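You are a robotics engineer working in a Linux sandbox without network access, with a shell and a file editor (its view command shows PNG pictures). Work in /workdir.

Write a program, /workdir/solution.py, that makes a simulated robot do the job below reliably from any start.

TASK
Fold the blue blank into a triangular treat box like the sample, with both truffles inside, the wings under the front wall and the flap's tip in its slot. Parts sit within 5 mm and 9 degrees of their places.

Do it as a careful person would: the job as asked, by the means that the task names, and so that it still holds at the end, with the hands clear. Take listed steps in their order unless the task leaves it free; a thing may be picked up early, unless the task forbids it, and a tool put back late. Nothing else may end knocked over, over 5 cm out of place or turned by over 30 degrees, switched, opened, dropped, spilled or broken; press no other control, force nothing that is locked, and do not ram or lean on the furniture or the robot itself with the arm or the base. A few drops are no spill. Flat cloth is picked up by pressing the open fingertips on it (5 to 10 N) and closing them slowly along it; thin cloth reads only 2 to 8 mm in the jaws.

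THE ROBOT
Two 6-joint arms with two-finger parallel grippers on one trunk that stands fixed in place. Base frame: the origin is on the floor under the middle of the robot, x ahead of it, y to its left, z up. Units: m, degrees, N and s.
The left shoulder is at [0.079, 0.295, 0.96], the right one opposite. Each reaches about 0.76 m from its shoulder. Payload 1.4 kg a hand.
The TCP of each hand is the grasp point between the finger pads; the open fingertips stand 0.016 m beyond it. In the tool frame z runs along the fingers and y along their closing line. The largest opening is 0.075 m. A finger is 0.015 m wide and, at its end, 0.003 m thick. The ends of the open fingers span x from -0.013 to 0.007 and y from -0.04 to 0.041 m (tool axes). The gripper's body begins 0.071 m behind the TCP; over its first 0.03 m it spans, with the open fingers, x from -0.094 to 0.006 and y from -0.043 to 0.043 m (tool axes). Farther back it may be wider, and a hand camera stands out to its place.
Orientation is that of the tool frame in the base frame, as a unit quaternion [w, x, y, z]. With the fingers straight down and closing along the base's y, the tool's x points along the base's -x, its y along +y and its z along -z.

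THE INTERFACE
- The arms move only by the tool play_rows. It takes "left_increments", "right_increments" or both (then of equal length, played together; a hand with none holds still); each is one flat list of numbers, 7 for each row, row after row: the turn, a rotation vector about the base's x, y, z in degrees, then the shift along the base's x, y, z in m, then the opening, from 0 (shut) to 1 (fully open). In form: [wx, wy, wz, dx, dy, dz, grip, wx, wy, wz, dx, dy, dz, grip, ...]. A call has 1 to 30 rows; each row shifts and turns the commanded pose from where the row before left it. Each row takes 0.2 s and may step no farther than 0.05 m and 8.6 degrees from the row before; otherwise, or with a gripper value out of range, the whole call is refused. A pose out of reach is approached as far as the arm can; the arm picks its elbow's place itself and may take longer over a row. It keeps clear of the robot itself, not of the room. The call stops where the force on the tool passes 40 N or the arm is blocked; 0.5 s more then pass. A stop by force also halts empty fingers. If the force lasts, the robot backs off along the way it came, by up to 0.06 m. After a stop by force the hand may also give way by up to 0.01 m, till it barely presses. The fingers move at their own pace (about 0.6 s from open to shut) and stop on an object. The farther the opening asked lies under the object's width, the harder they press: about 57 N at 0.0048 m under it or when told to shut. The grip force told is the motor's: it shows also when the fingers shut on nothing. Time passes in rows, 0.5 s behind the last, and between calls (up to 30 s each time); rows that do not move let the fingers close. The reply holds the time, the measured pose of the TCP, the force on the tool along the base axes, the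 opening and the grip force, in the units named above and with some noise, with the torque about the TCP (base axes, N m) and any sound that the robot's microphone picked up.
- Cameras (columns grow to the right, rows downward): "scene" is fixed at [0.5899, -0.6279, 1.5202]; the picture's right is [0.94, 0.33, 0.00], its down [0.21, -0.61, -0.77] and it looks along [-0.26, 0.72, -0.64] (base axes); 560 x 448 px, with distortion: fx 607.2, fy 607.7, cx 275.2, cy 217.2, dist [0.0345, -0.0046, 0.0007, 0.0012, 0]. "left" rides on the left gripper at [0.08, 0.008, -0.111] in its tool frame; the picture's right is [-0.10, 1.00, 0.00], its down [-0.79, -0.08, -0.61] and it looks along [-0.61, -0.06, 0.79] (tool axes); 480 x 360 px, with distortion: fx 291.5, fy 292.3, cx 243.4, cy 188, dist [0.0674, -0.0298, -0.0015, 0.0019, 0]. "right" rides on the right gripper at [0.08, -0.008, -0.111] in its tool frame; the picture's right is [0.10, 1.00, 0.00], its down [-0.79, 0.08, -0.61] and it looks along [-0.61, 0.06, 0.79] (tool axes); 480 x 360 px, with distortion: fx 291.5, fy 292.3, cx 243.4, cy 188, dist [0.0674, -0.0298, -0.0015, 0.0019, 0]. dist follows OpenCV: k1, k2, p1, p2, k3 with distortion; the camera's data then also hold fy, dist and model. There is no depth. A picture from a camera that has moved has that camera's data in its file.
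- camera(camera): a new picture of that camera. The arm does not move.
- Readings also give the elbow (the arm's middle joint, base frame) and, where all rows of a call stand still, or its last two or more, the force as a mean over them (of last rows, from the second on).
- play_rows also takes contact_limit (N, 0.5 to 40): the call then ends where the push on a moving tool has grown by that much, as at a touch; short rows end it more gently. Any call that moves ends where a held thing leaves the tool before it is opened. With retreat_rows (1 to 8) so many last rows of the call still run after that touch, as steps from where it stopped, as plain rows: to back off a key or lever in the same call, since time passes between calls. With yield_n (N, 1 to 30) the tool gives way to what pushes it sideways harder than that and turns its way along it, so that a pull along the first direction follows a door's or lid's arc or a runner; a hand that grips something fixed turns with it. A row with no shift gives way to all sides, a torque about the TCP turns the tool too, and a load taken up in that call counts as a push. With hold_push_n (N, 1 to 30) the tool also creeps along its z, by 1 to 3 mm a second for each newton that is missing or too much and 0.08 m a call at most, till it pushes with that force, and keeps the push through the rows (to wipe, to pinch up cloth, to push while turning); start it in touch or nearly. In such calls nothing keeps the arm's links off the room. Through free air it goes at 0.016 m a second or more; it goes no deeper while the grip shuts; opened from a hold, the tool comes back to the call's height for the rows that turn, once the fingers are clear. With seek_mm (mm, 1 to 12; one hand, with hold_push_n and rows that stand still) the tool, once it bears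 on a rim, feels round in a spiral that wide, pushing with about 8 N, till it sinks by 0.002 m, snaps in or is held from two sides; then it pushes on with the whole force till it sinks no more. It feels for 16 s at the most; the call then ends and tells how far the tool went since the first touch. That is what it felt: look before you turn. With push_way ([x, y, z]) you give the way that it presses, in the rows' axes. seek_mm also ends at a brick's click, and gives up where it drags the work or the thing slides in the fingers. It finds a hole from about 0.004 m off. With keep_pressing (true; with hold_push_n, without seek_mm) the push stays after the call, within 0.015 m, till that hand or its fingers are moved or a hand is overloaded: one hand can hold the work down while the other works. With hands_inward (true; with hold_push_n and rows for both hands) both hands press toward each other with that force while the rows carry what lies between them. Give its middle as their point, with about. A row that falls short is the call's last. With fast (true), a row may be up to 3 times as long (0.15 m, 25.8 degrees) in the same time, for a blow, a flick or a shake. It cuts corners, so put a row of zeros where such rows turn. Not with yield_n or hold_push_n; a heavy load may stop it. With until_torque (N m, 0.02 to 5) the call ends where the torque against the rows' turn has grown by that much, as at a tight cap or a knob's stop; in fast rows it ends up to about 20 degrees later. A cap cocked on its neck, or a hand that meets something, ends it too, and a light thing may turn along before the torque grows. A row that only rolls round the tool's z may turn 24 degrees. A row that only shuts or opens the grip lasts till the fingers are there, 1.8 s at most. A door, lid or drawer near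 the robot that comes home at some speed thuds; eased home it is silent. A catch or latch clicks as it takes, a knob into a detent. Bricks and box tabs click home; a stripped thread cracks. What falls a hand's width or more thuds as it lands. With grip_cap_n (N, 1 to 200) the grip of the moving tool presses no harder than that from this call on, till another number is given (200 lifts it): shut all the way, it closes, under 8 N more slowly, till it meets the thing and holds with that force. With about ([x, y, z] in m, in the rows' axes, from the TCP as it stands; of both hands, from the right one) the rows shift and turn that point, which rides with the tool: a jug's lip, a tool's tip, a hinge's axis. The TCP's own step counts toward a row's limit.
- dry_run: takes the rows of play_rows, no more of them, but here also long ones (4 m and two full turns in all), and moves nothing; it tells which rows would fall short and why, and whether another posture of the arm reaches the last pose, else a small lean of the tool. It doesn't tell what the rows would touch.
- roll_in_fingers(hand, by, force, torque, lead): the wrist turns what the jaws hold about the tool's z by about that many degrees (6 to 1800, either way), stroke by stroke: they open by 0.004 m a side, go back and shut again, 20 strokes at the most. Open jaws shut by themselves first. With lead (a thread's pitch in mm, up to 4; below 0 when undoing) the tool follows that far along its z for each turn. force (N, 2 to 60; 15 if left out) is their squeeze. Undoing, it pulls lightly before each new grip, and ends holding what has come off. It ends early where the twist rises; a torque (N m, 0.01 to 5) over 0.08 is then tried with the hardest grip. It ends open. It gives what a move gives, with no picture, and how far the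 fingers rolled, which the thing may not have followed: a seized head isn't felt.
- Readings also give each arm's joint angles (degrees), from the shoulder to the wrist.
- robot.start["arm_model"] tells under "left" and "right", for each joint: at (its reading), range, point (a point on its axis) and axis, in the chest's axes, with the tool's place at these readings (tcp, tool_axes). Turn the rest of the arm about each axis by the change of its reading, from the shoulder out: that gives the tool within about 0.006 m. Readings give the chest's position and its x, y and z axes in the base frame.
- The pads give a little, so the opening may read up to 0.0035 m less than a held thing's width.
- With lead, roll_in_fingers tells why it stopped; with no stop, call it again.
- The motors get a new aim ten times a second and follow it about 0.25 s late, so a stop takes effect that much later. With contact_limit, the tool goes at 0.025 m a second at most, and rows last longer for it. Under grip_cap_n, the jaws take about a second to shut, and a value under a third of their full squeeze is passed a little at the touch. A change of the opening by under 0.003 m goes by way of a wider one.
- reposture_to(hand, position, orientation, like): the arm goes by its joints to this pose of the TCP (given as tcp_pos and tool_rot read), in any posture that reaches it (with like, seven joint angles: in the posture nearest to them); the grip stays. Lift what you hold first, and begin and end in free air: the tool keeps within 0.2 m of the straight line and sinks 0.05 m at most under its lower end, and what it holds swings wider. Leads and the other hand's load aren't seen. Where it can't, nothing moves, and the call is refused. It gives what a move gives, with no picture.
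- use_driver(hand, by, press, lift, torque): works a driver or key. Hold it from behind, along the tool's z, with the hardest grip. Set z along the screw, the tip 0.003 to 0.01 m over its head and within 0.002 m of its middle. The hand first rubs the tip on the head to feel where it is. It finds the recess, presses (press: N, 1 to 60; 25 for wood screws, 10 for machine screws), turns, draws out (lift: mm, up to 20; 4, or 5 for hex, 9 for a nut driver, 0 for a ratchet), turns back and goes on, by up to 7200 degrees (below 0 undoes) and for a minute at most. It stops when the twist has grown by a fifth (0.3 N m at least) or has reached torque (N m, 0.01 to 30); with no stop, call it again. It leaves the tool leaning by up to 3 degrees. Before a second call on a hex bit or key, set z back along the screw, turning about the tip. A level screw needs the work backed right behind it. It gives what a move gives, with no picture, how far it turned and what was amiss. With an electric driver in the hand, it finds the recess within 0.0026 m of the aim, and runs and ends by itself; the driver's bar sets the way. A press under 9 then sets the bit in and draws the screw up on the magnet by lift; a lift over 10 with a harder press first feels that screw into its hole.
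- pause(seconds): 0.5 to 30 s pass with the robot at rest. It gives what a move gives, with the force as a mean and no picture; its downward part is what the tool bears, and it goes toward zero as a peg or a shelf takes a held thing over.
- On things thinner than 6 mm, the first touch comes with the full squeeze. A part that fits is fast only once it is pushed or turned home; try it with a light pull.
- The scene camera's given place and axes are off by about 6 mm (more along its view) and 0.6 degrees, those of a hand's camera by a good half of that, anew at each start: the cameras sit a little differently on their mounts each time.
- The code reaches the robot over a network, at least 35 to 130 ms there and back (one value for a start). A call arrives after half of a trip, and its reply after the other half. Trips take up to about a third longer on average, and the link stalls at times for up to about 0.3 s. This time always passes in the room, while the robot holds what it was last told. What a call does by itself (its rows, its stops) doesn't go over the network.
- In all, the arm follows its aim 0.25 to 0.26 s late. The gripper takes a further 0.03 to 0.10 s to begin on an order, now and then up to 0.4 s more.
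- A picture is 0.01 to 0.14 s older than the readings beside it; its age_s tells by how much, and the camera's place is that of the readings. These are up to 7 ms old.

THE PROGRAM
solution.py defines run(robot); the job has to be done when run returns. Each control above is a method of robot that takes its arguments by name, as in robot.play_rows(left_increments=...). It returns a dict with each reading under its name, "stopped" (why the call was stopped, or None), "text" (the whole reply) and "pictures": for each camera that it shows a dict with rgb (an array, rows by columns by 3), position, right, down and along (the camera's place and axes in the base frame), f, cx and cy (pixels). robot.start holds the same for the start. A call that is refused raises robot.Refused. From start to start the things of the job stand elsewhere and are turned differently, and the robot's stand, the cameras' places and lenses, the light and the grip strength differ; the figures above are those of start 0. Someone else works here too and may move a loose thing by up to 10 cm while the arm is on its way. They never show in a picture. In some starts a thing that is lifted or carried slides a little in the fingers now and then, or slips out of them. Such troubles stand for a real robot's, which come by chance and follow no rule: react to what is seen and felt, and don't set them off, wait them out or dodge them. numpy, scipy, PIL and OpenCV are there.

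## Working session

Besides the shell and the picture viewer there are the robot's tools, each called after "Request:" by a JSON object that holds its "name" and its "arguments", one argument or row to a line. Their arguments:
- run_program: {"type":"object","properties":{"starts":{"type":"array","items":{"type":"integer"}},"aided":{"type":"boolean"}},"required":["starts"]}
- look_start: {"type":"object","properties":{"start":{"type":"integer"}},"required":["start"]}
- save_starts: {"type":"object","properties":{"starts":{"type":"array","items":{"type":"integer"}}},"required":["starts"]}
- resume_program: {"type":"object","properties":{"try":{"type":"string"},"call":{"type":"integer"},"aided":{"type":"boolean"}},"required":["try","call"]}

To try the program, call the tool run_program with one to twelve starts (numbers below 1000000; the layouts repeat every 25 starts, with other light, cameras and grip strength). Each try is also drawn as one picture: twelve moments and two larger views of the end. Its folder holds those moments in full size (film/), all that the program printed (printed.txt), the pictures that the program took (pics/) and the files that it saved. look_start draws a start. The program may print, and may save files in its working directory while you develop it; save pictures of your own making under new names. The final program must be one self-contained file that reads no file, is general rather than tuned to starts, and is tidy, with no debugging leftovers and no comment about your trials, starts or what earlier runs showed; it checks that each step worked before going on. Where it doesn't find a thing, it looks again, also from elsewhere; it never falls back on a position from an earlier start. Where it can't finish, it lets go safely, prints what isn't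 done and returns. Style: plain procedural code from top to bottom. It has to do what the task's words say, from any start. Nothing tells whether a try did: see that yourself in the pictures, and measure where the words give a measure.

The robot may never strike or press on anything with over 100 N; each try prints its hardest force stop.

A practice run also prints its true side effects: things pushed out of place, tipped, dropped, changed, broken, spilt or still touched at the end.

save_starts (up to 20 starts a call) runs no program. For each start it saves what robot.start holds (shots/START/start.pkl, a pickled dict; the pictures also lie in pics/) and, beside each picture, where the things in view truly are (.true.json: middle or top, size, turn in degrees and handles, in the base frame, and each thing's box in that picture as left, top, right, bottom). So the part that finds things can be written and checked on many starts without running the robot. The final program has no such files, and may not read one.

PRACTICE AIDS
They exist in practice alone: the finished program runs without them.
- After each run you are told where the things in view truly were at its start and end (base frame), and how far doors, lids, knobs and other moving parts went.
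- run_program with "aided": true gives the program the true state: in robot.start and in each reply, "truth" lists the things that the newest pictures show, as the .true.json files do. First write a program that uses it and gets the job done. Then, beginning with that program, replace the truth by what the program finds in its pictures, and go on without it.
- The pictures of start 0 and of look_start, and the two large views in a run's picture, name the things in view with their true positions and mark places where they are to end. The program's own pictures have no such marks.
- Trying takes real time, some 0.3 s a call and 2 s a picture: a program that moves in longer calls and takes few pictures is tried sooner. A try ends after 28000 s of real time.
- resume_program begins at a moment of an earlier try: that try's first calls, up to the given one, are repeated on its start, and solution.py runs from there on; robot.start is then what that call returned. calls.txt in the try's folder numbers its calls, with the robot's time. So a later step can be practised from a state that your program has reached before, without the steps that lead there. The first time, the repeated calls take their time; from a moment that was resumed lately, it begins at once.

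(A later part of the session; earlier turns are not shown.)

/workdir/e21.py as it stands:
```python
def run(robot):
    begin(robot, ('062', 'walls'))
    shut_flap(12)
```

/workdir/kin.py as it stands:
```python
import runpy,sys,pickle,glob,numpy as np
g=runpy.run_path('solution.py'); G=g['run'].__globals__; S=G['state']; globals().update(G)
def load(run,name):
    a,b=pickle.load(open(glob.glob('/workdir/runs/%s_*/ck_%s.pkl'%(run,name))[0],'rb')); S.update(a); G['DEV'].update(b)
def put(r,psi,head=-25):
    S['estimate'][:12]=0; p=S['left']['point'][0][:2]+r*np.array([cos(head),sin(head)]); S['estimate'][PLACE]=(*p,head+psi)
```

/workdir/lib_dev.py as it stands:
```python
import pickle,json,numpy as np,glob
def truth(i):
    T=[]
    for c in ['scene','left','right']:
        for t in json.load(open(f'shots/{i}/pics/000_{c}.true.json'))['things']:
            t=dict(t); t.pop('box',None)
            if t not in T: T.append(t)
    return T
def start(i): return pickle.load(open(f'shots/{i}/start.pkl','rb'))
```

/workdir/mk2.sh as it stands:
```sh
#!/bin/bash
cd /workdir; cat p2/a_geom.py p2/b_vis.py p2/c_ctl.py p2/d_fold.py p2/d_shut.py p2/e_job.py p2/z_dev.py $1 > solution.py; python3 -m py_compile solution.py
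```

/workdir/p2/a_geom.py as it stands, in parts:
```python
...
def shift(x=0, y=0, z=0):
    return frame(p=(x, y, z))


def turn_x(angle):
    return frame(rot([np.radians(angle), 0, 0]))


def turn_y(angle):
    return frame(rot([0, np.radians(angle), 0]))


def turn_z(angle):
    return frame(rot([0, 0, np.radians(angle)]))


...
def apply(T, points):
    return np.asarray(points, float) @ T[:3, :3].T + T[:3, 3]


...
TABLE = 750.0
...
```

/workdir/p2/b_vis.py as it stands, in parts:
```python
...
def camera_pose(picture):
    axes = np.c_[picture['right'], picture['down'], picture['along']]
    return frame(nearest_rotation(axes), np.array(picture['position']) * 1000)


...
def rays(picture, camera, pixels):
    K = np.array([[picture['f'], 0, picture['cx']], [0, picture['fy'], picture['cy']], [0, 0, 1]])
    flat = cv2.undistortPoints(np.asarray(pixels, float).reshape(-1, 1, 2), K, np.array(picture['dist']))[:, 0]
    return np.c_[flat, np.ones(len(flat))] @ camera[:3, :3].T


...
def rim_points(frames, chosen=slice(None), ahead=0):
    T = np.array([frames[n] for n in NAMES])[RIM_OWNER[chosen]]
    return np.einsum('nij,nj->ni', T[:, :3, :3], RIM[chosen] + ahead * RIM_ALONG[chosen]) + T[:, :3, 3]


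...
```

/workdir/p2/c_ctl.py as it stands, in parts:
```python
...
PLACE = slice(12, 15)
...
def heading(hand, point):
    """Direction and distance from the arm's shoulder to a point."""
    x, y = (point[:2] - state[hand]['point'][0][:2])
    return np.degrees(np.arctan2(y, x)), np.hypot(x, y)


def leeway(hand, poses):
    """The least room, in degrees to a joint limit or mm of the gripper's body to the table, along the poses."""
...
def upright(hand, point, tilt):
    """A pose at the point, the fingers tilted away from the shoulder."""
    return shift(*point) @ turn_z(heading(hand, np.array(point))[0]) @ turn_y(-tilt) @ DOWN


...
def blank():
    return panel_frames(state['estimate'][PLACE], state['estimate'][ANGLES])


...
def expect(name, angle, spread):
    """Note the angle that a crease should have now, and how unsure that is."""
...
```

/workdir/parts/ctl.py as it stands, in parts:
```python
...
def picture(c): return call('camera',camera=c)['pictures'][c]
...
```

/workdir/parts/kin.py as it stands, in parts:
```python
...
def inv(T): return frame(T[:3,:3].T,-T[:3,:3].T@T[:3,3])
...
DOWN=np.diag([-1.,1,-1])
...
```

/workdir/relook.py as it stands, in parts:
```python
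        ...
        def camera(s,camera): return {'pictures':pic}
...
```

View /workdir/a.png

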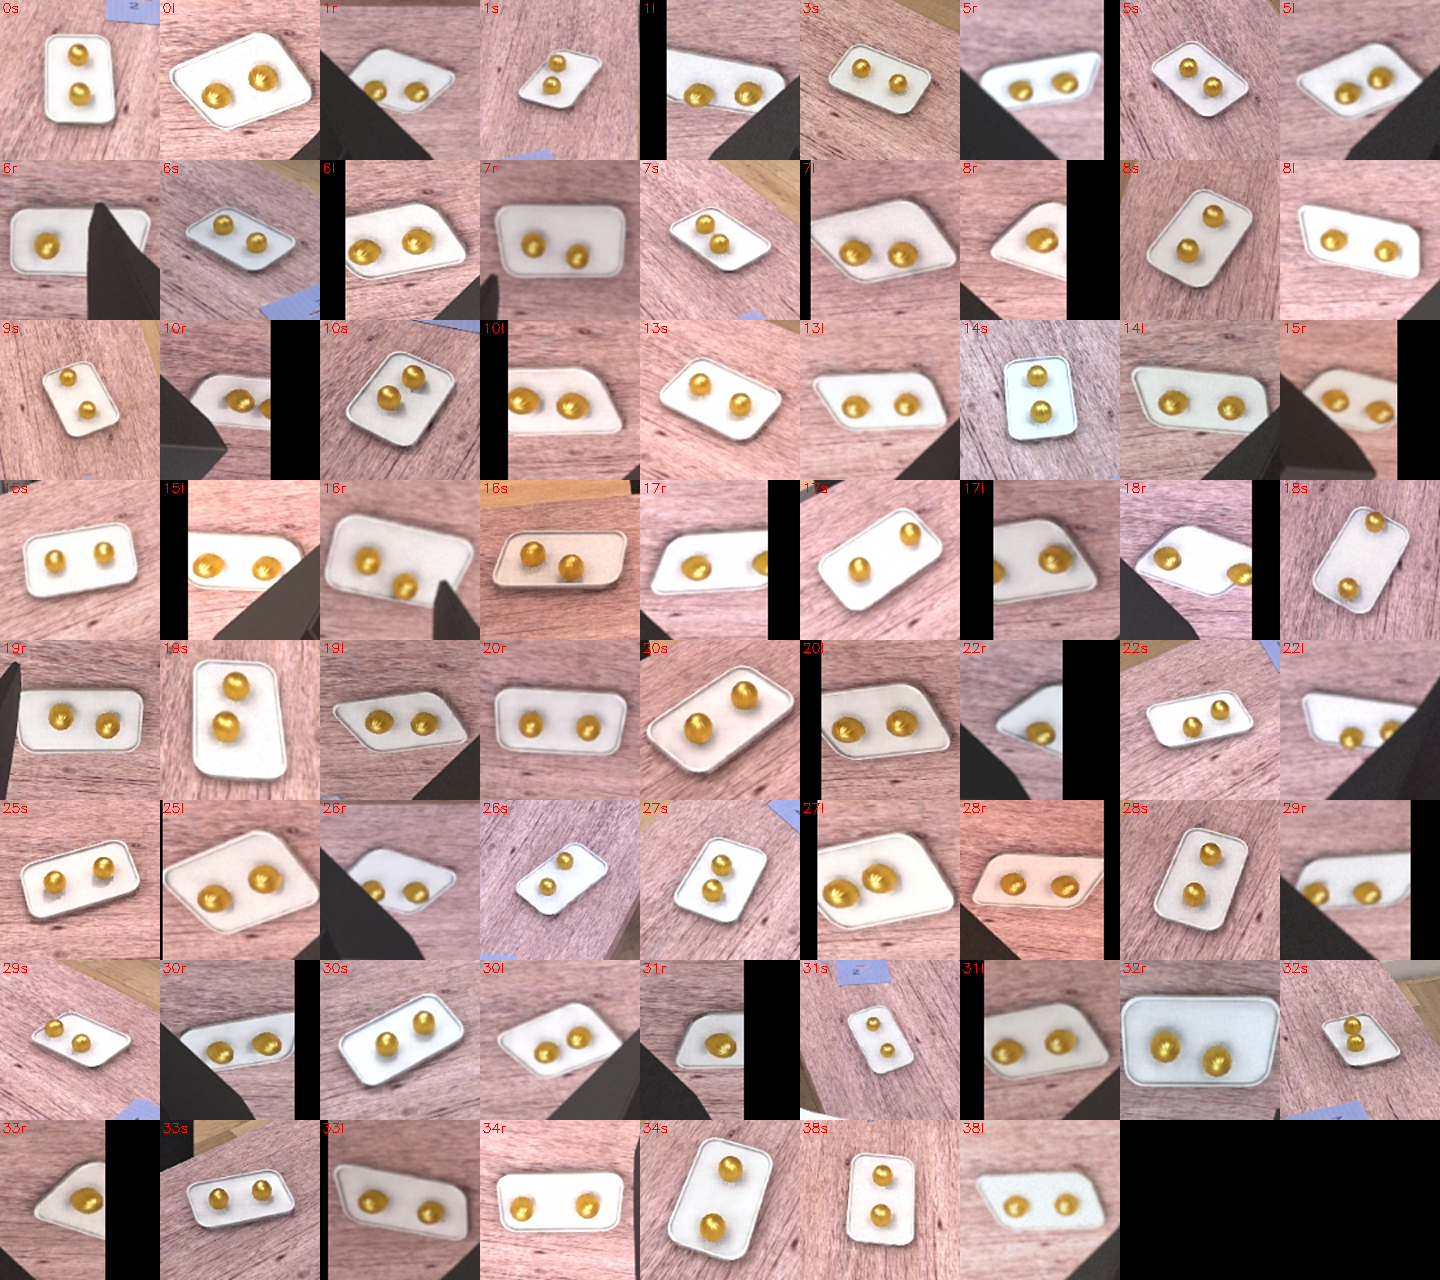

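```bash
cd /workdir; cat >> p2/b_vis.py <<'E'


def gold_balls(picture, camera, height):
    """Middles of the round gold things that would be as wide as a truffle at this height."""
    rgb = cv2.GaussianBlur(picture['rgb'].astype(np.float32), (0, 0), 0.7)
    gold = (rgb[..., 1] - rgb[..., 2]) / (rgb.sum(2) + 30)
    mask = cv2.morphologyEx((gold > 0.11).astype(np.uint8), cv2.MORPH_CLOSE, np.ones((3, 3), np.uint8))
    balls = []
    for contour in cv2.findContours(mask, cv2.RETR_EXTERNAL, cv2.CHAIN_APPROX_NONE)[0]:
        inside = cv2.fillConvexPoly(np.zeros_like(mask), cv2.convexHull(contour), 1) > 0
        if inside.sum() < 60 or np.percentile(gold[inside], 75) < 0.19:
            continue
        rim = rays(picture, camera, contour[:, 0])
        rim /= np.linalg.norm(rim, axis=1)[:, None]
        for _ in range(3):
            axis = np.linalg.lstsq(rim, np.ones(len(rim)), rcond=None)[0]
            radii = np.arccos(rim @ axis / np.linalg.norm(axis))
            rim = rim[radii >= np.percentile(radii, 12)]
        axis /= np.linalg.norm(axis)
        distance = (TABLE + height - camera[2, 3]) / axis[2]
        if 19 < 2 * radii.mean() * distance < 30 and radii.std() < 0.12 * radii.mean():
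            balls.append(camera[:3, 3] + distance * axis)
    return balls
E
./mk2.sh e21.py; cat > t5.py <<'E'
from kin import *
from lib_dev import *
E=[];miss=[];fp=[]
for i in range(40):
    s=start(i); tr=[np.array(t['centre'])*1000 for t in truth(i) if t['name']=='gold truffle']
    for cam in ('right','scene','left'):
        T=json.load(open('shots/%d/pics/000_%s.true.json'%(i,cam)))['things']
        p=s['pictures'][cam]; B=gold_balls(p,camera_pose(p),14)
        vis=[np.array(t['centre'])*1000 for t in T if t['name']=='gold truffle' and 'box' in t]
        for b in B:
            d=min([np.linalg.norm(b-t) for t in tr] or [999])
            if d>45: fp.append((i,cam[0],b.round()))
            elif cam=='scene': E.append(d)
        if len(B)<len(vis): miss.append((i,cam[0],len(B),len(vis)))
print(np.percentile(E,[50,90,100]),len(E)); print(miss); print(fp)
for i in range(25):
    T=truth(i); b=[t for t in T if t['name']=='blue box blank'][0]; d=[t for t in T if t['name']=='truffle dish']
    print(i,b['centre'][:2],d and (d[0]['centre'][:2],d[0]['yaw']),end=' | ')
E
python3 t5.py
```

```text
[11.1 16.1 24.5] 68
[(0, 'r', 0, 1), (3, 'r', 0, 1), (8, 'r', 1, 2), (10, 'r', 1, 2), (11, 'r', 1, 2), (12, 's', 0, 2), (17, 'r', 1, 2), (17, 'l', 1, 2), (18, 'r', 1, 2), (18, 's', 0, 2), (21, 's', 0, 2), (22, 'r', 1, 2), (22, 'l', 1, 2), (23, 'r', 1, 2), (25, 'r', 0, 1), (26, 'r', 1, 2), (26, 's', 0, 2), (31, 'r', 1, 2), (31, 's', 0, 2), (32, 's', 0, 2), (33, 'r', 1, 2), (35, 'r', 1, 2), (36, 'r', 0, 2), (38, 'r', 0, 1), (38, 'l', 0, 2), (39, 'r', 0, 1), (39, 'l', 0, 1)]
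[(4, 'r', array([ 439., -237.,  764.])), (19, 'l', array([ 467., -129.,  764.])), (19, 'l', array([ 460., -173.,  764.])), (25, 's', array([-444.,  759.,  764.])), (25, 's', array([-443.,  715.,  764.])), (28, 's', array([-581.,  411.,  764.])), (29, 'r', array([ 430., -179.,  764.])), (29, 'r', array([ 435., -231.,  764.])), (30, 's', array([-389.,  847.,  764.])), (30, 's', array([-391.,  893.,  764.]))]
0 [0.469, 0.188] ([0.441, -0.025], -72.0) | 1 [0.524, 0.085] ([0.511, -0.174], -111.0) | 2 [0.497, 0.161] [] | 3 [0.49, 0.089] ([0.427, -0.179], -84.0) | 4 [0.534, 0.086] [] | 5 [0.482, 0.144] ([0.497, -0.127], -72.0) | 6 [0.539, 0.097] ([0.49, -0.123], -87.0) | 7 [0.49, 0.087] ([0.405, -0.152], -84.0) | 8 [0.545, 0.135] ([0.454, -0.13], -109.0) | 9 [0.522, 0.007] ([0.52, -0.238], -79.0) | 10 [0.473, 0.157] ([0.513, -0.081], -90.0) | 11 [0.51, 0.149] [] | 12 [0.557, 0.214] [] | 13 [0.461, 0.222] ([0.484, -0.016], -92.0) | 14 [0.488, 0.209] ([0.459, -0.017], -106.0) | 15 [0.554, 0.16] ([0.526, -0.131], -104.0) | 16 [0.501, 0.081] ([0.449, -0.13], -98.0) | 17 [0.421, 0.11] ([0.42, -0.185], -85.0) | 18 [0.523, 0.042] ([0.506, -0.25], -109.0) | 19 [0.496, 0.051] ([0.513, -0.184], -83.0) | 20 [0.555, 0.146] ([0.471, -0.119], -86.0) | 21 [0.474, 0.194] [] | 22 [0.48, 0.201] ([0.493, -0.07], -109.0) | 23 [0.483, 0.168] [] | 24 [0.493, 0.107] [] | 
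```

```bash
cd /workdir; cat > t6.py <<'E'
from kin import *
import time
load('061','front2')
for n,a in (('front',31),('left wing',78),('right wing',78),('left end',92),('right end',92)): expect(n,a,0)
def clearance(pose, opening, points):
    x,y,z=apply(inv(pose),points).T; h,y=-z,np.abs(y)
    finger=np.max([-h,x-2-np.minimum(6,.3*h),.81*(-7-.73*h-x),opening/2-y,.95*(y-opening/2-3-.33*h)],0)
    body=np.max([86-h,x-100,-98-x,y-43],0)
    return np.minimum(finger,body)
S['estimate'][:12]=0
for P in ((480,60,-25),(480,130,-25),(480,184,-20),(480,184,-35),(421,90,-30)):
    S['estimate'][PLACE]=P; rim=rim_points(blank()); B=blank()['base']
    print(P,heading('right',B[:3,3]))
    for sgn in (1,-1):
        res=[]
        for tilt in range(8,50,4):
          for roll in range(-120,121,15):
            for side in (-15,0,15):
              def pose(u,v):
                T=upright('right',apply(B,(u,v,11.5)),0)@inv(DOWN)@turn_x(side)@turn_y(-tilt)@DOWN@turn_z(roll)@shift(2.5,0,4)
                low=apply(T,[(x,y,0) for x in (-7,2) for y in (-18.5,18.5)])[:,2].min()-TABLE-3
                return shift(z=max(0,-low))@T,max(0,-low)
              if leeway('right',[pose(14*sgn,0)[0]])<6: continue
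              for u in (14,18,22):
                for v in (-4,2,8):
                    T,drop=pose(u*sgn,v)
                    res.append((round(min(clearance(T@shift(z=-d),31,rim).min() for d in (0,12,25)),1),tilt,roll,side,u*sgn,v,round(drop,1)))
        res.sort(reverse=True); print('  ',res[:4])
E
time python3 t6.py
```

```text
(480, 60, -25) (np.float64(40.57882350996166), np.float64(553.1184773626713))
   [(np.float64(6.5), 32, -105, 15, 14, 2, np.float64(5.7)), (np.float64(6.5), 20, 90, -15, 14, 2, np.float64(2.4)), (np.float64(6.4), 16, 90, -15, 14, 2, np.float64(1.3)), (np.float64(6.3), 32, 90, -15, 14, 2, np.float64(5.4))]
   [(np.float64(6.8), 12, 45, 0, -14, -4, 0), (np.float64(6.5), 16, 30, 0, -14, 8, 0), (np.float64(6.4), 36, 45, 15, -14, 8, np.float64(6.4)), (np.float64(6.4), 16, 60, 15, -14, -4, np.float64(2.3))]
(480, 130, -25) (np.float64(45.65389449564823), np.float64(601.0091929413393))
   [(np.float64(7.1), 28, -105, 0, 14, -4, np.float64(4.0)), (np.float64(6.9), 24, -105, 0, 14, -4, np.float64(2.9)), (np.float64(6.7), 20, -105, 0, 14, -4, np.float64(1.8)), (np.float64(6.4), 32, -105, 0, 14, -4, np.float64(5.0))]
   [(np.float64(6.6), 24, 60, 15, -14, -4, np.float64(3.8)), (np.float64(6.5), 28, 60, 15, -14, 2, np.float64(4.6)), (np.float64(5.9), 32, 60, 15, -14, 2, np.float64(5.5)), (np.float64(5.8), 28, 60, 15, -14, -4, np.float64(4.6))]
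(480, 184, -20) (np.float64(49.03110645053317), np.float64(640.7389874199946))
   [(np.float64(6.4), 32, -105, 0, 14, -4, np.float64(5.0)), (np.float64(6.3), 36, -105, 15, 14, 2, np.float64(6.5)), (np.float64(6.3), 28, -105, 0, 14, -4, np.float64(4.0)), (np.float64(5.9), 32, -105, 15, 14, 2, np.float64(5.7))]
   [(np.float64(5.4), 32, 60, 15, -14, 2, np.float64(5.5)), (np.float64(5.3), 32, 60, 15, -14, 8, np.float64(5.5)), (np.float64(4.8), 36, 60, 15, -14, 8, np.float64(6.4)), (np.float64(4.8), 36, 45, 15, -14, 8, np.float64(6.4))]
(480, 184, -35) (np.float64(49.03110645053317), np.float64(640.7389874199946))
   [(np.float64(6.5), 44, -90, 0, 14, 2, np.float64(7.2)), (np.float64(6.5), 40, -90, 0, 14, 2, np.float64(6.5)), (np.float64(6.1), 36, -90, 0, 14, 2, np.float64(5.6)), (np.float64(6.1), 32, -90, 0, 14, 2, np.float64(4.7))]
   [(np.float64(6.8), 40, 75, 15, -14, 2, np.float64(7.2)), (np.float64(6.8), 32, 75, 15, -14, -4, np.float64(5.7)), (np.float64(6.6), 44, 75, 15, -14, 2, np.float64(7.9)), (np.float64(6.6), 36, 75, 15, -14, -4, np.float64(6.5))]
(421, 90, -30) (np.float64(47.18882520855236), np.float64(531.3541662582501))
   [(np.float64(6.4), 32, -90, 0, 14, -4, np.float64(4.7)), (np.float64(6.3), 28, -90, 0, 14, -4, np.float64(3.7)), (np.float64(6.3), 8, -60, 0, 14, 8, 0), (np.float64(6.1), 36, -90, 0, 14, -4, np.float64(5.6))]
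   [(np.float64(6.9), 12, 60, 0, -14, -4, 0), (np.float64(6.7), 8, 60, 0, -14, -4, 0), (np.float64(6.7), 8, 45, 0, -18, 8, 0), (np.float64(6.3), 20, 60, 0, -14, 2, np.float64(1.5))]
real	0m34.356s
user	0m34.442s
sys	0m0.032s
```

```bash
cd /workdir
python3 - <<'E'
def sub(f,a,b):
    s=open(f).read(); assert s.count(a)==1,(f,a,s.count(a)); open(f,'w').write(s.replace(a,b))
s=open('p2/b_vis.py').read(); s=s[:s.index('def gold_balls')]
s+='''def gold_balls(picture, camera, height):
    """Middles of the gold things that would be as big as a truffle at this height over the table."""
    rgb = cv2.GaussianBlur(picture['rgb'].astype(np.float32), (0, 0), 0.7)
    gold = (rgb[..., 1] - rgb[..., 2]) / (rgb.sum(2) + 30)
    mask = cv2.morphologyEx((gold > 0.11).astype(np.uint8), cv2.MORPH_CLOSE, np.ones((3, 3), np.uint8))
    cv2.drawContours(mask, cv2.findContours(mask, cv2.RETR_EXTERNAL, cv2.CHAIN_APPROX_NONE)[0], -1, 1, cv2.FILLED)
    rows, columns = np.nonzero(mask)
    if not len(rows):
        return []
    depth, gold = cv2.distanceTransform(mask, cv2.DIST_L2, 5)[rows, columns], gold[rows, columns]
    directions = rays(picture, camera, np.c_[columns, rows])
    lengths = np.linalg.norm(directions, axis=1)
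    directions, solid_angles = directions / lengths[:, None], 1 / (lengths ** 3 * picture['f'] ** 2)
    depth[(directions[:, 2] > -0.4) | (gold < 0.11)] = 0
    balls = []
    while depth.max() > 3:
        seed = near = depth.argmax(keepdims=True)
        for _ in range(6):
            axis = solid_angles[near] @ directions[near]
            middle = camera[:3, 3] + axis * (TABLE + height - camera[2, 3]) / axis[2]
            off = np.linalg.norm(np.cross(directions, middle - camera[:3, 3]), axis=1)
            near = off < 13
        depth[seed] = depth[off < 20] = 0
        areas = solid_angles * np.sum((middle - camera[:3, 3]) ** 2)
        if areas[near].sum() > 260 and areas[~near & (off < 21)].sum() < 190 and np.percentile(gold[near], 75) > 0.19:
            balls += [middle] if all(np.linalg.norm(middle - ball) > 17 for ball in balls) else []
    return balls
'''
open('p2/b_vis.py','w').write(s)
E
./mk2.sh e21.py; time python3 t5.py | head -3
```

```text
[11.2 16.2 24.6] 71
[(0, 'r', 0, 1), (3, 'r', 0, 1), (8, 'r', 1, 2), (10, 'r', 1, 2), (11, 'r', 1, 2), (12, 's', 0, 2), (13, 'r', 0, 1), (17, 'r', 1, 2), (17, 'l', 1, 2), (18, 'r', 1, 2), (18, 's', 0, 2), (21, 's', 1, 2), (22, 'r', 1, 2), (22, 'l', 1, 2), (23, 'r', 1, 2), (24, 'r', 0, 1), (25, 'r', 0, 1), (26, 'r', 1, 2), (26, 's', 0, 2), (31, 'r', 1, 2), (31, 's', 0, 2), (33, 'r', 1, 2), (35, 'r', 1, 2), (36, 'r', 1, 2), (38, 'r', 0, 1), (38, 'l', 1, 2), (39, 'r', 0, 1), (39, 'l', 0, 1)]
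[(4, 'r', array([ 439., -241.,  764.])), (6, 'r', array([ 498., -471.,  764.])), (6, 'r', array([ 548., -482.,  764.])), (9, 's', array([ 439., -602.,  764.])), (17, 's', array([-515.,  501.,  764.])), (17, 's', array([-520.,  460.,  764.])), (19, 'l', array([ 460., -173.,  764.])), (19, 'l', array([ 467., -129.,  764.])), (21, 'r', array([422., -90., 764.])), (24, 's', array([-469.,  513.,  764.])), (25, 's', array([-440.,  758.,  764.])), (25, 's', array([-442.,  714.,  764.])), (28, 's', array([-581.,  411.,  764.])), (29, 'r', array([ 435., -231.,  764.])), (29, 'r', array([ 430., -179.,  764.]))]
real	0m1.156s
user	0m1.123s
sys	0m0.165s
```

```bash
cd /workdir && wc -l p2/*.py && cat mk2.sh && cat out.sh
```

```text
  174 p2/a_geom.py
  164 p2/b_vis.py
  351 p2/c_ctl.py
  349 p2/d_fold.py
  114 p2/d_shut.py
   45 p2/e_job.py
   75 p2/z_dev.py
 1272 total
#!/bin/bash
cd /workdir; cat p2/a_geom.py p2/b_vis.py p2/c_ctl.py p2/d_fold.py p2/d_shut.py p2/e_job.py p2/z_dev.py $1 > solution.py; python3 -m py_compile solution.py
#!/bin/bash
d=$(ls -d /workdir/runs/* | tail -${2:-1} | head -1); echo $d; cut -c1-${1:-190} $d/printed.txt
```

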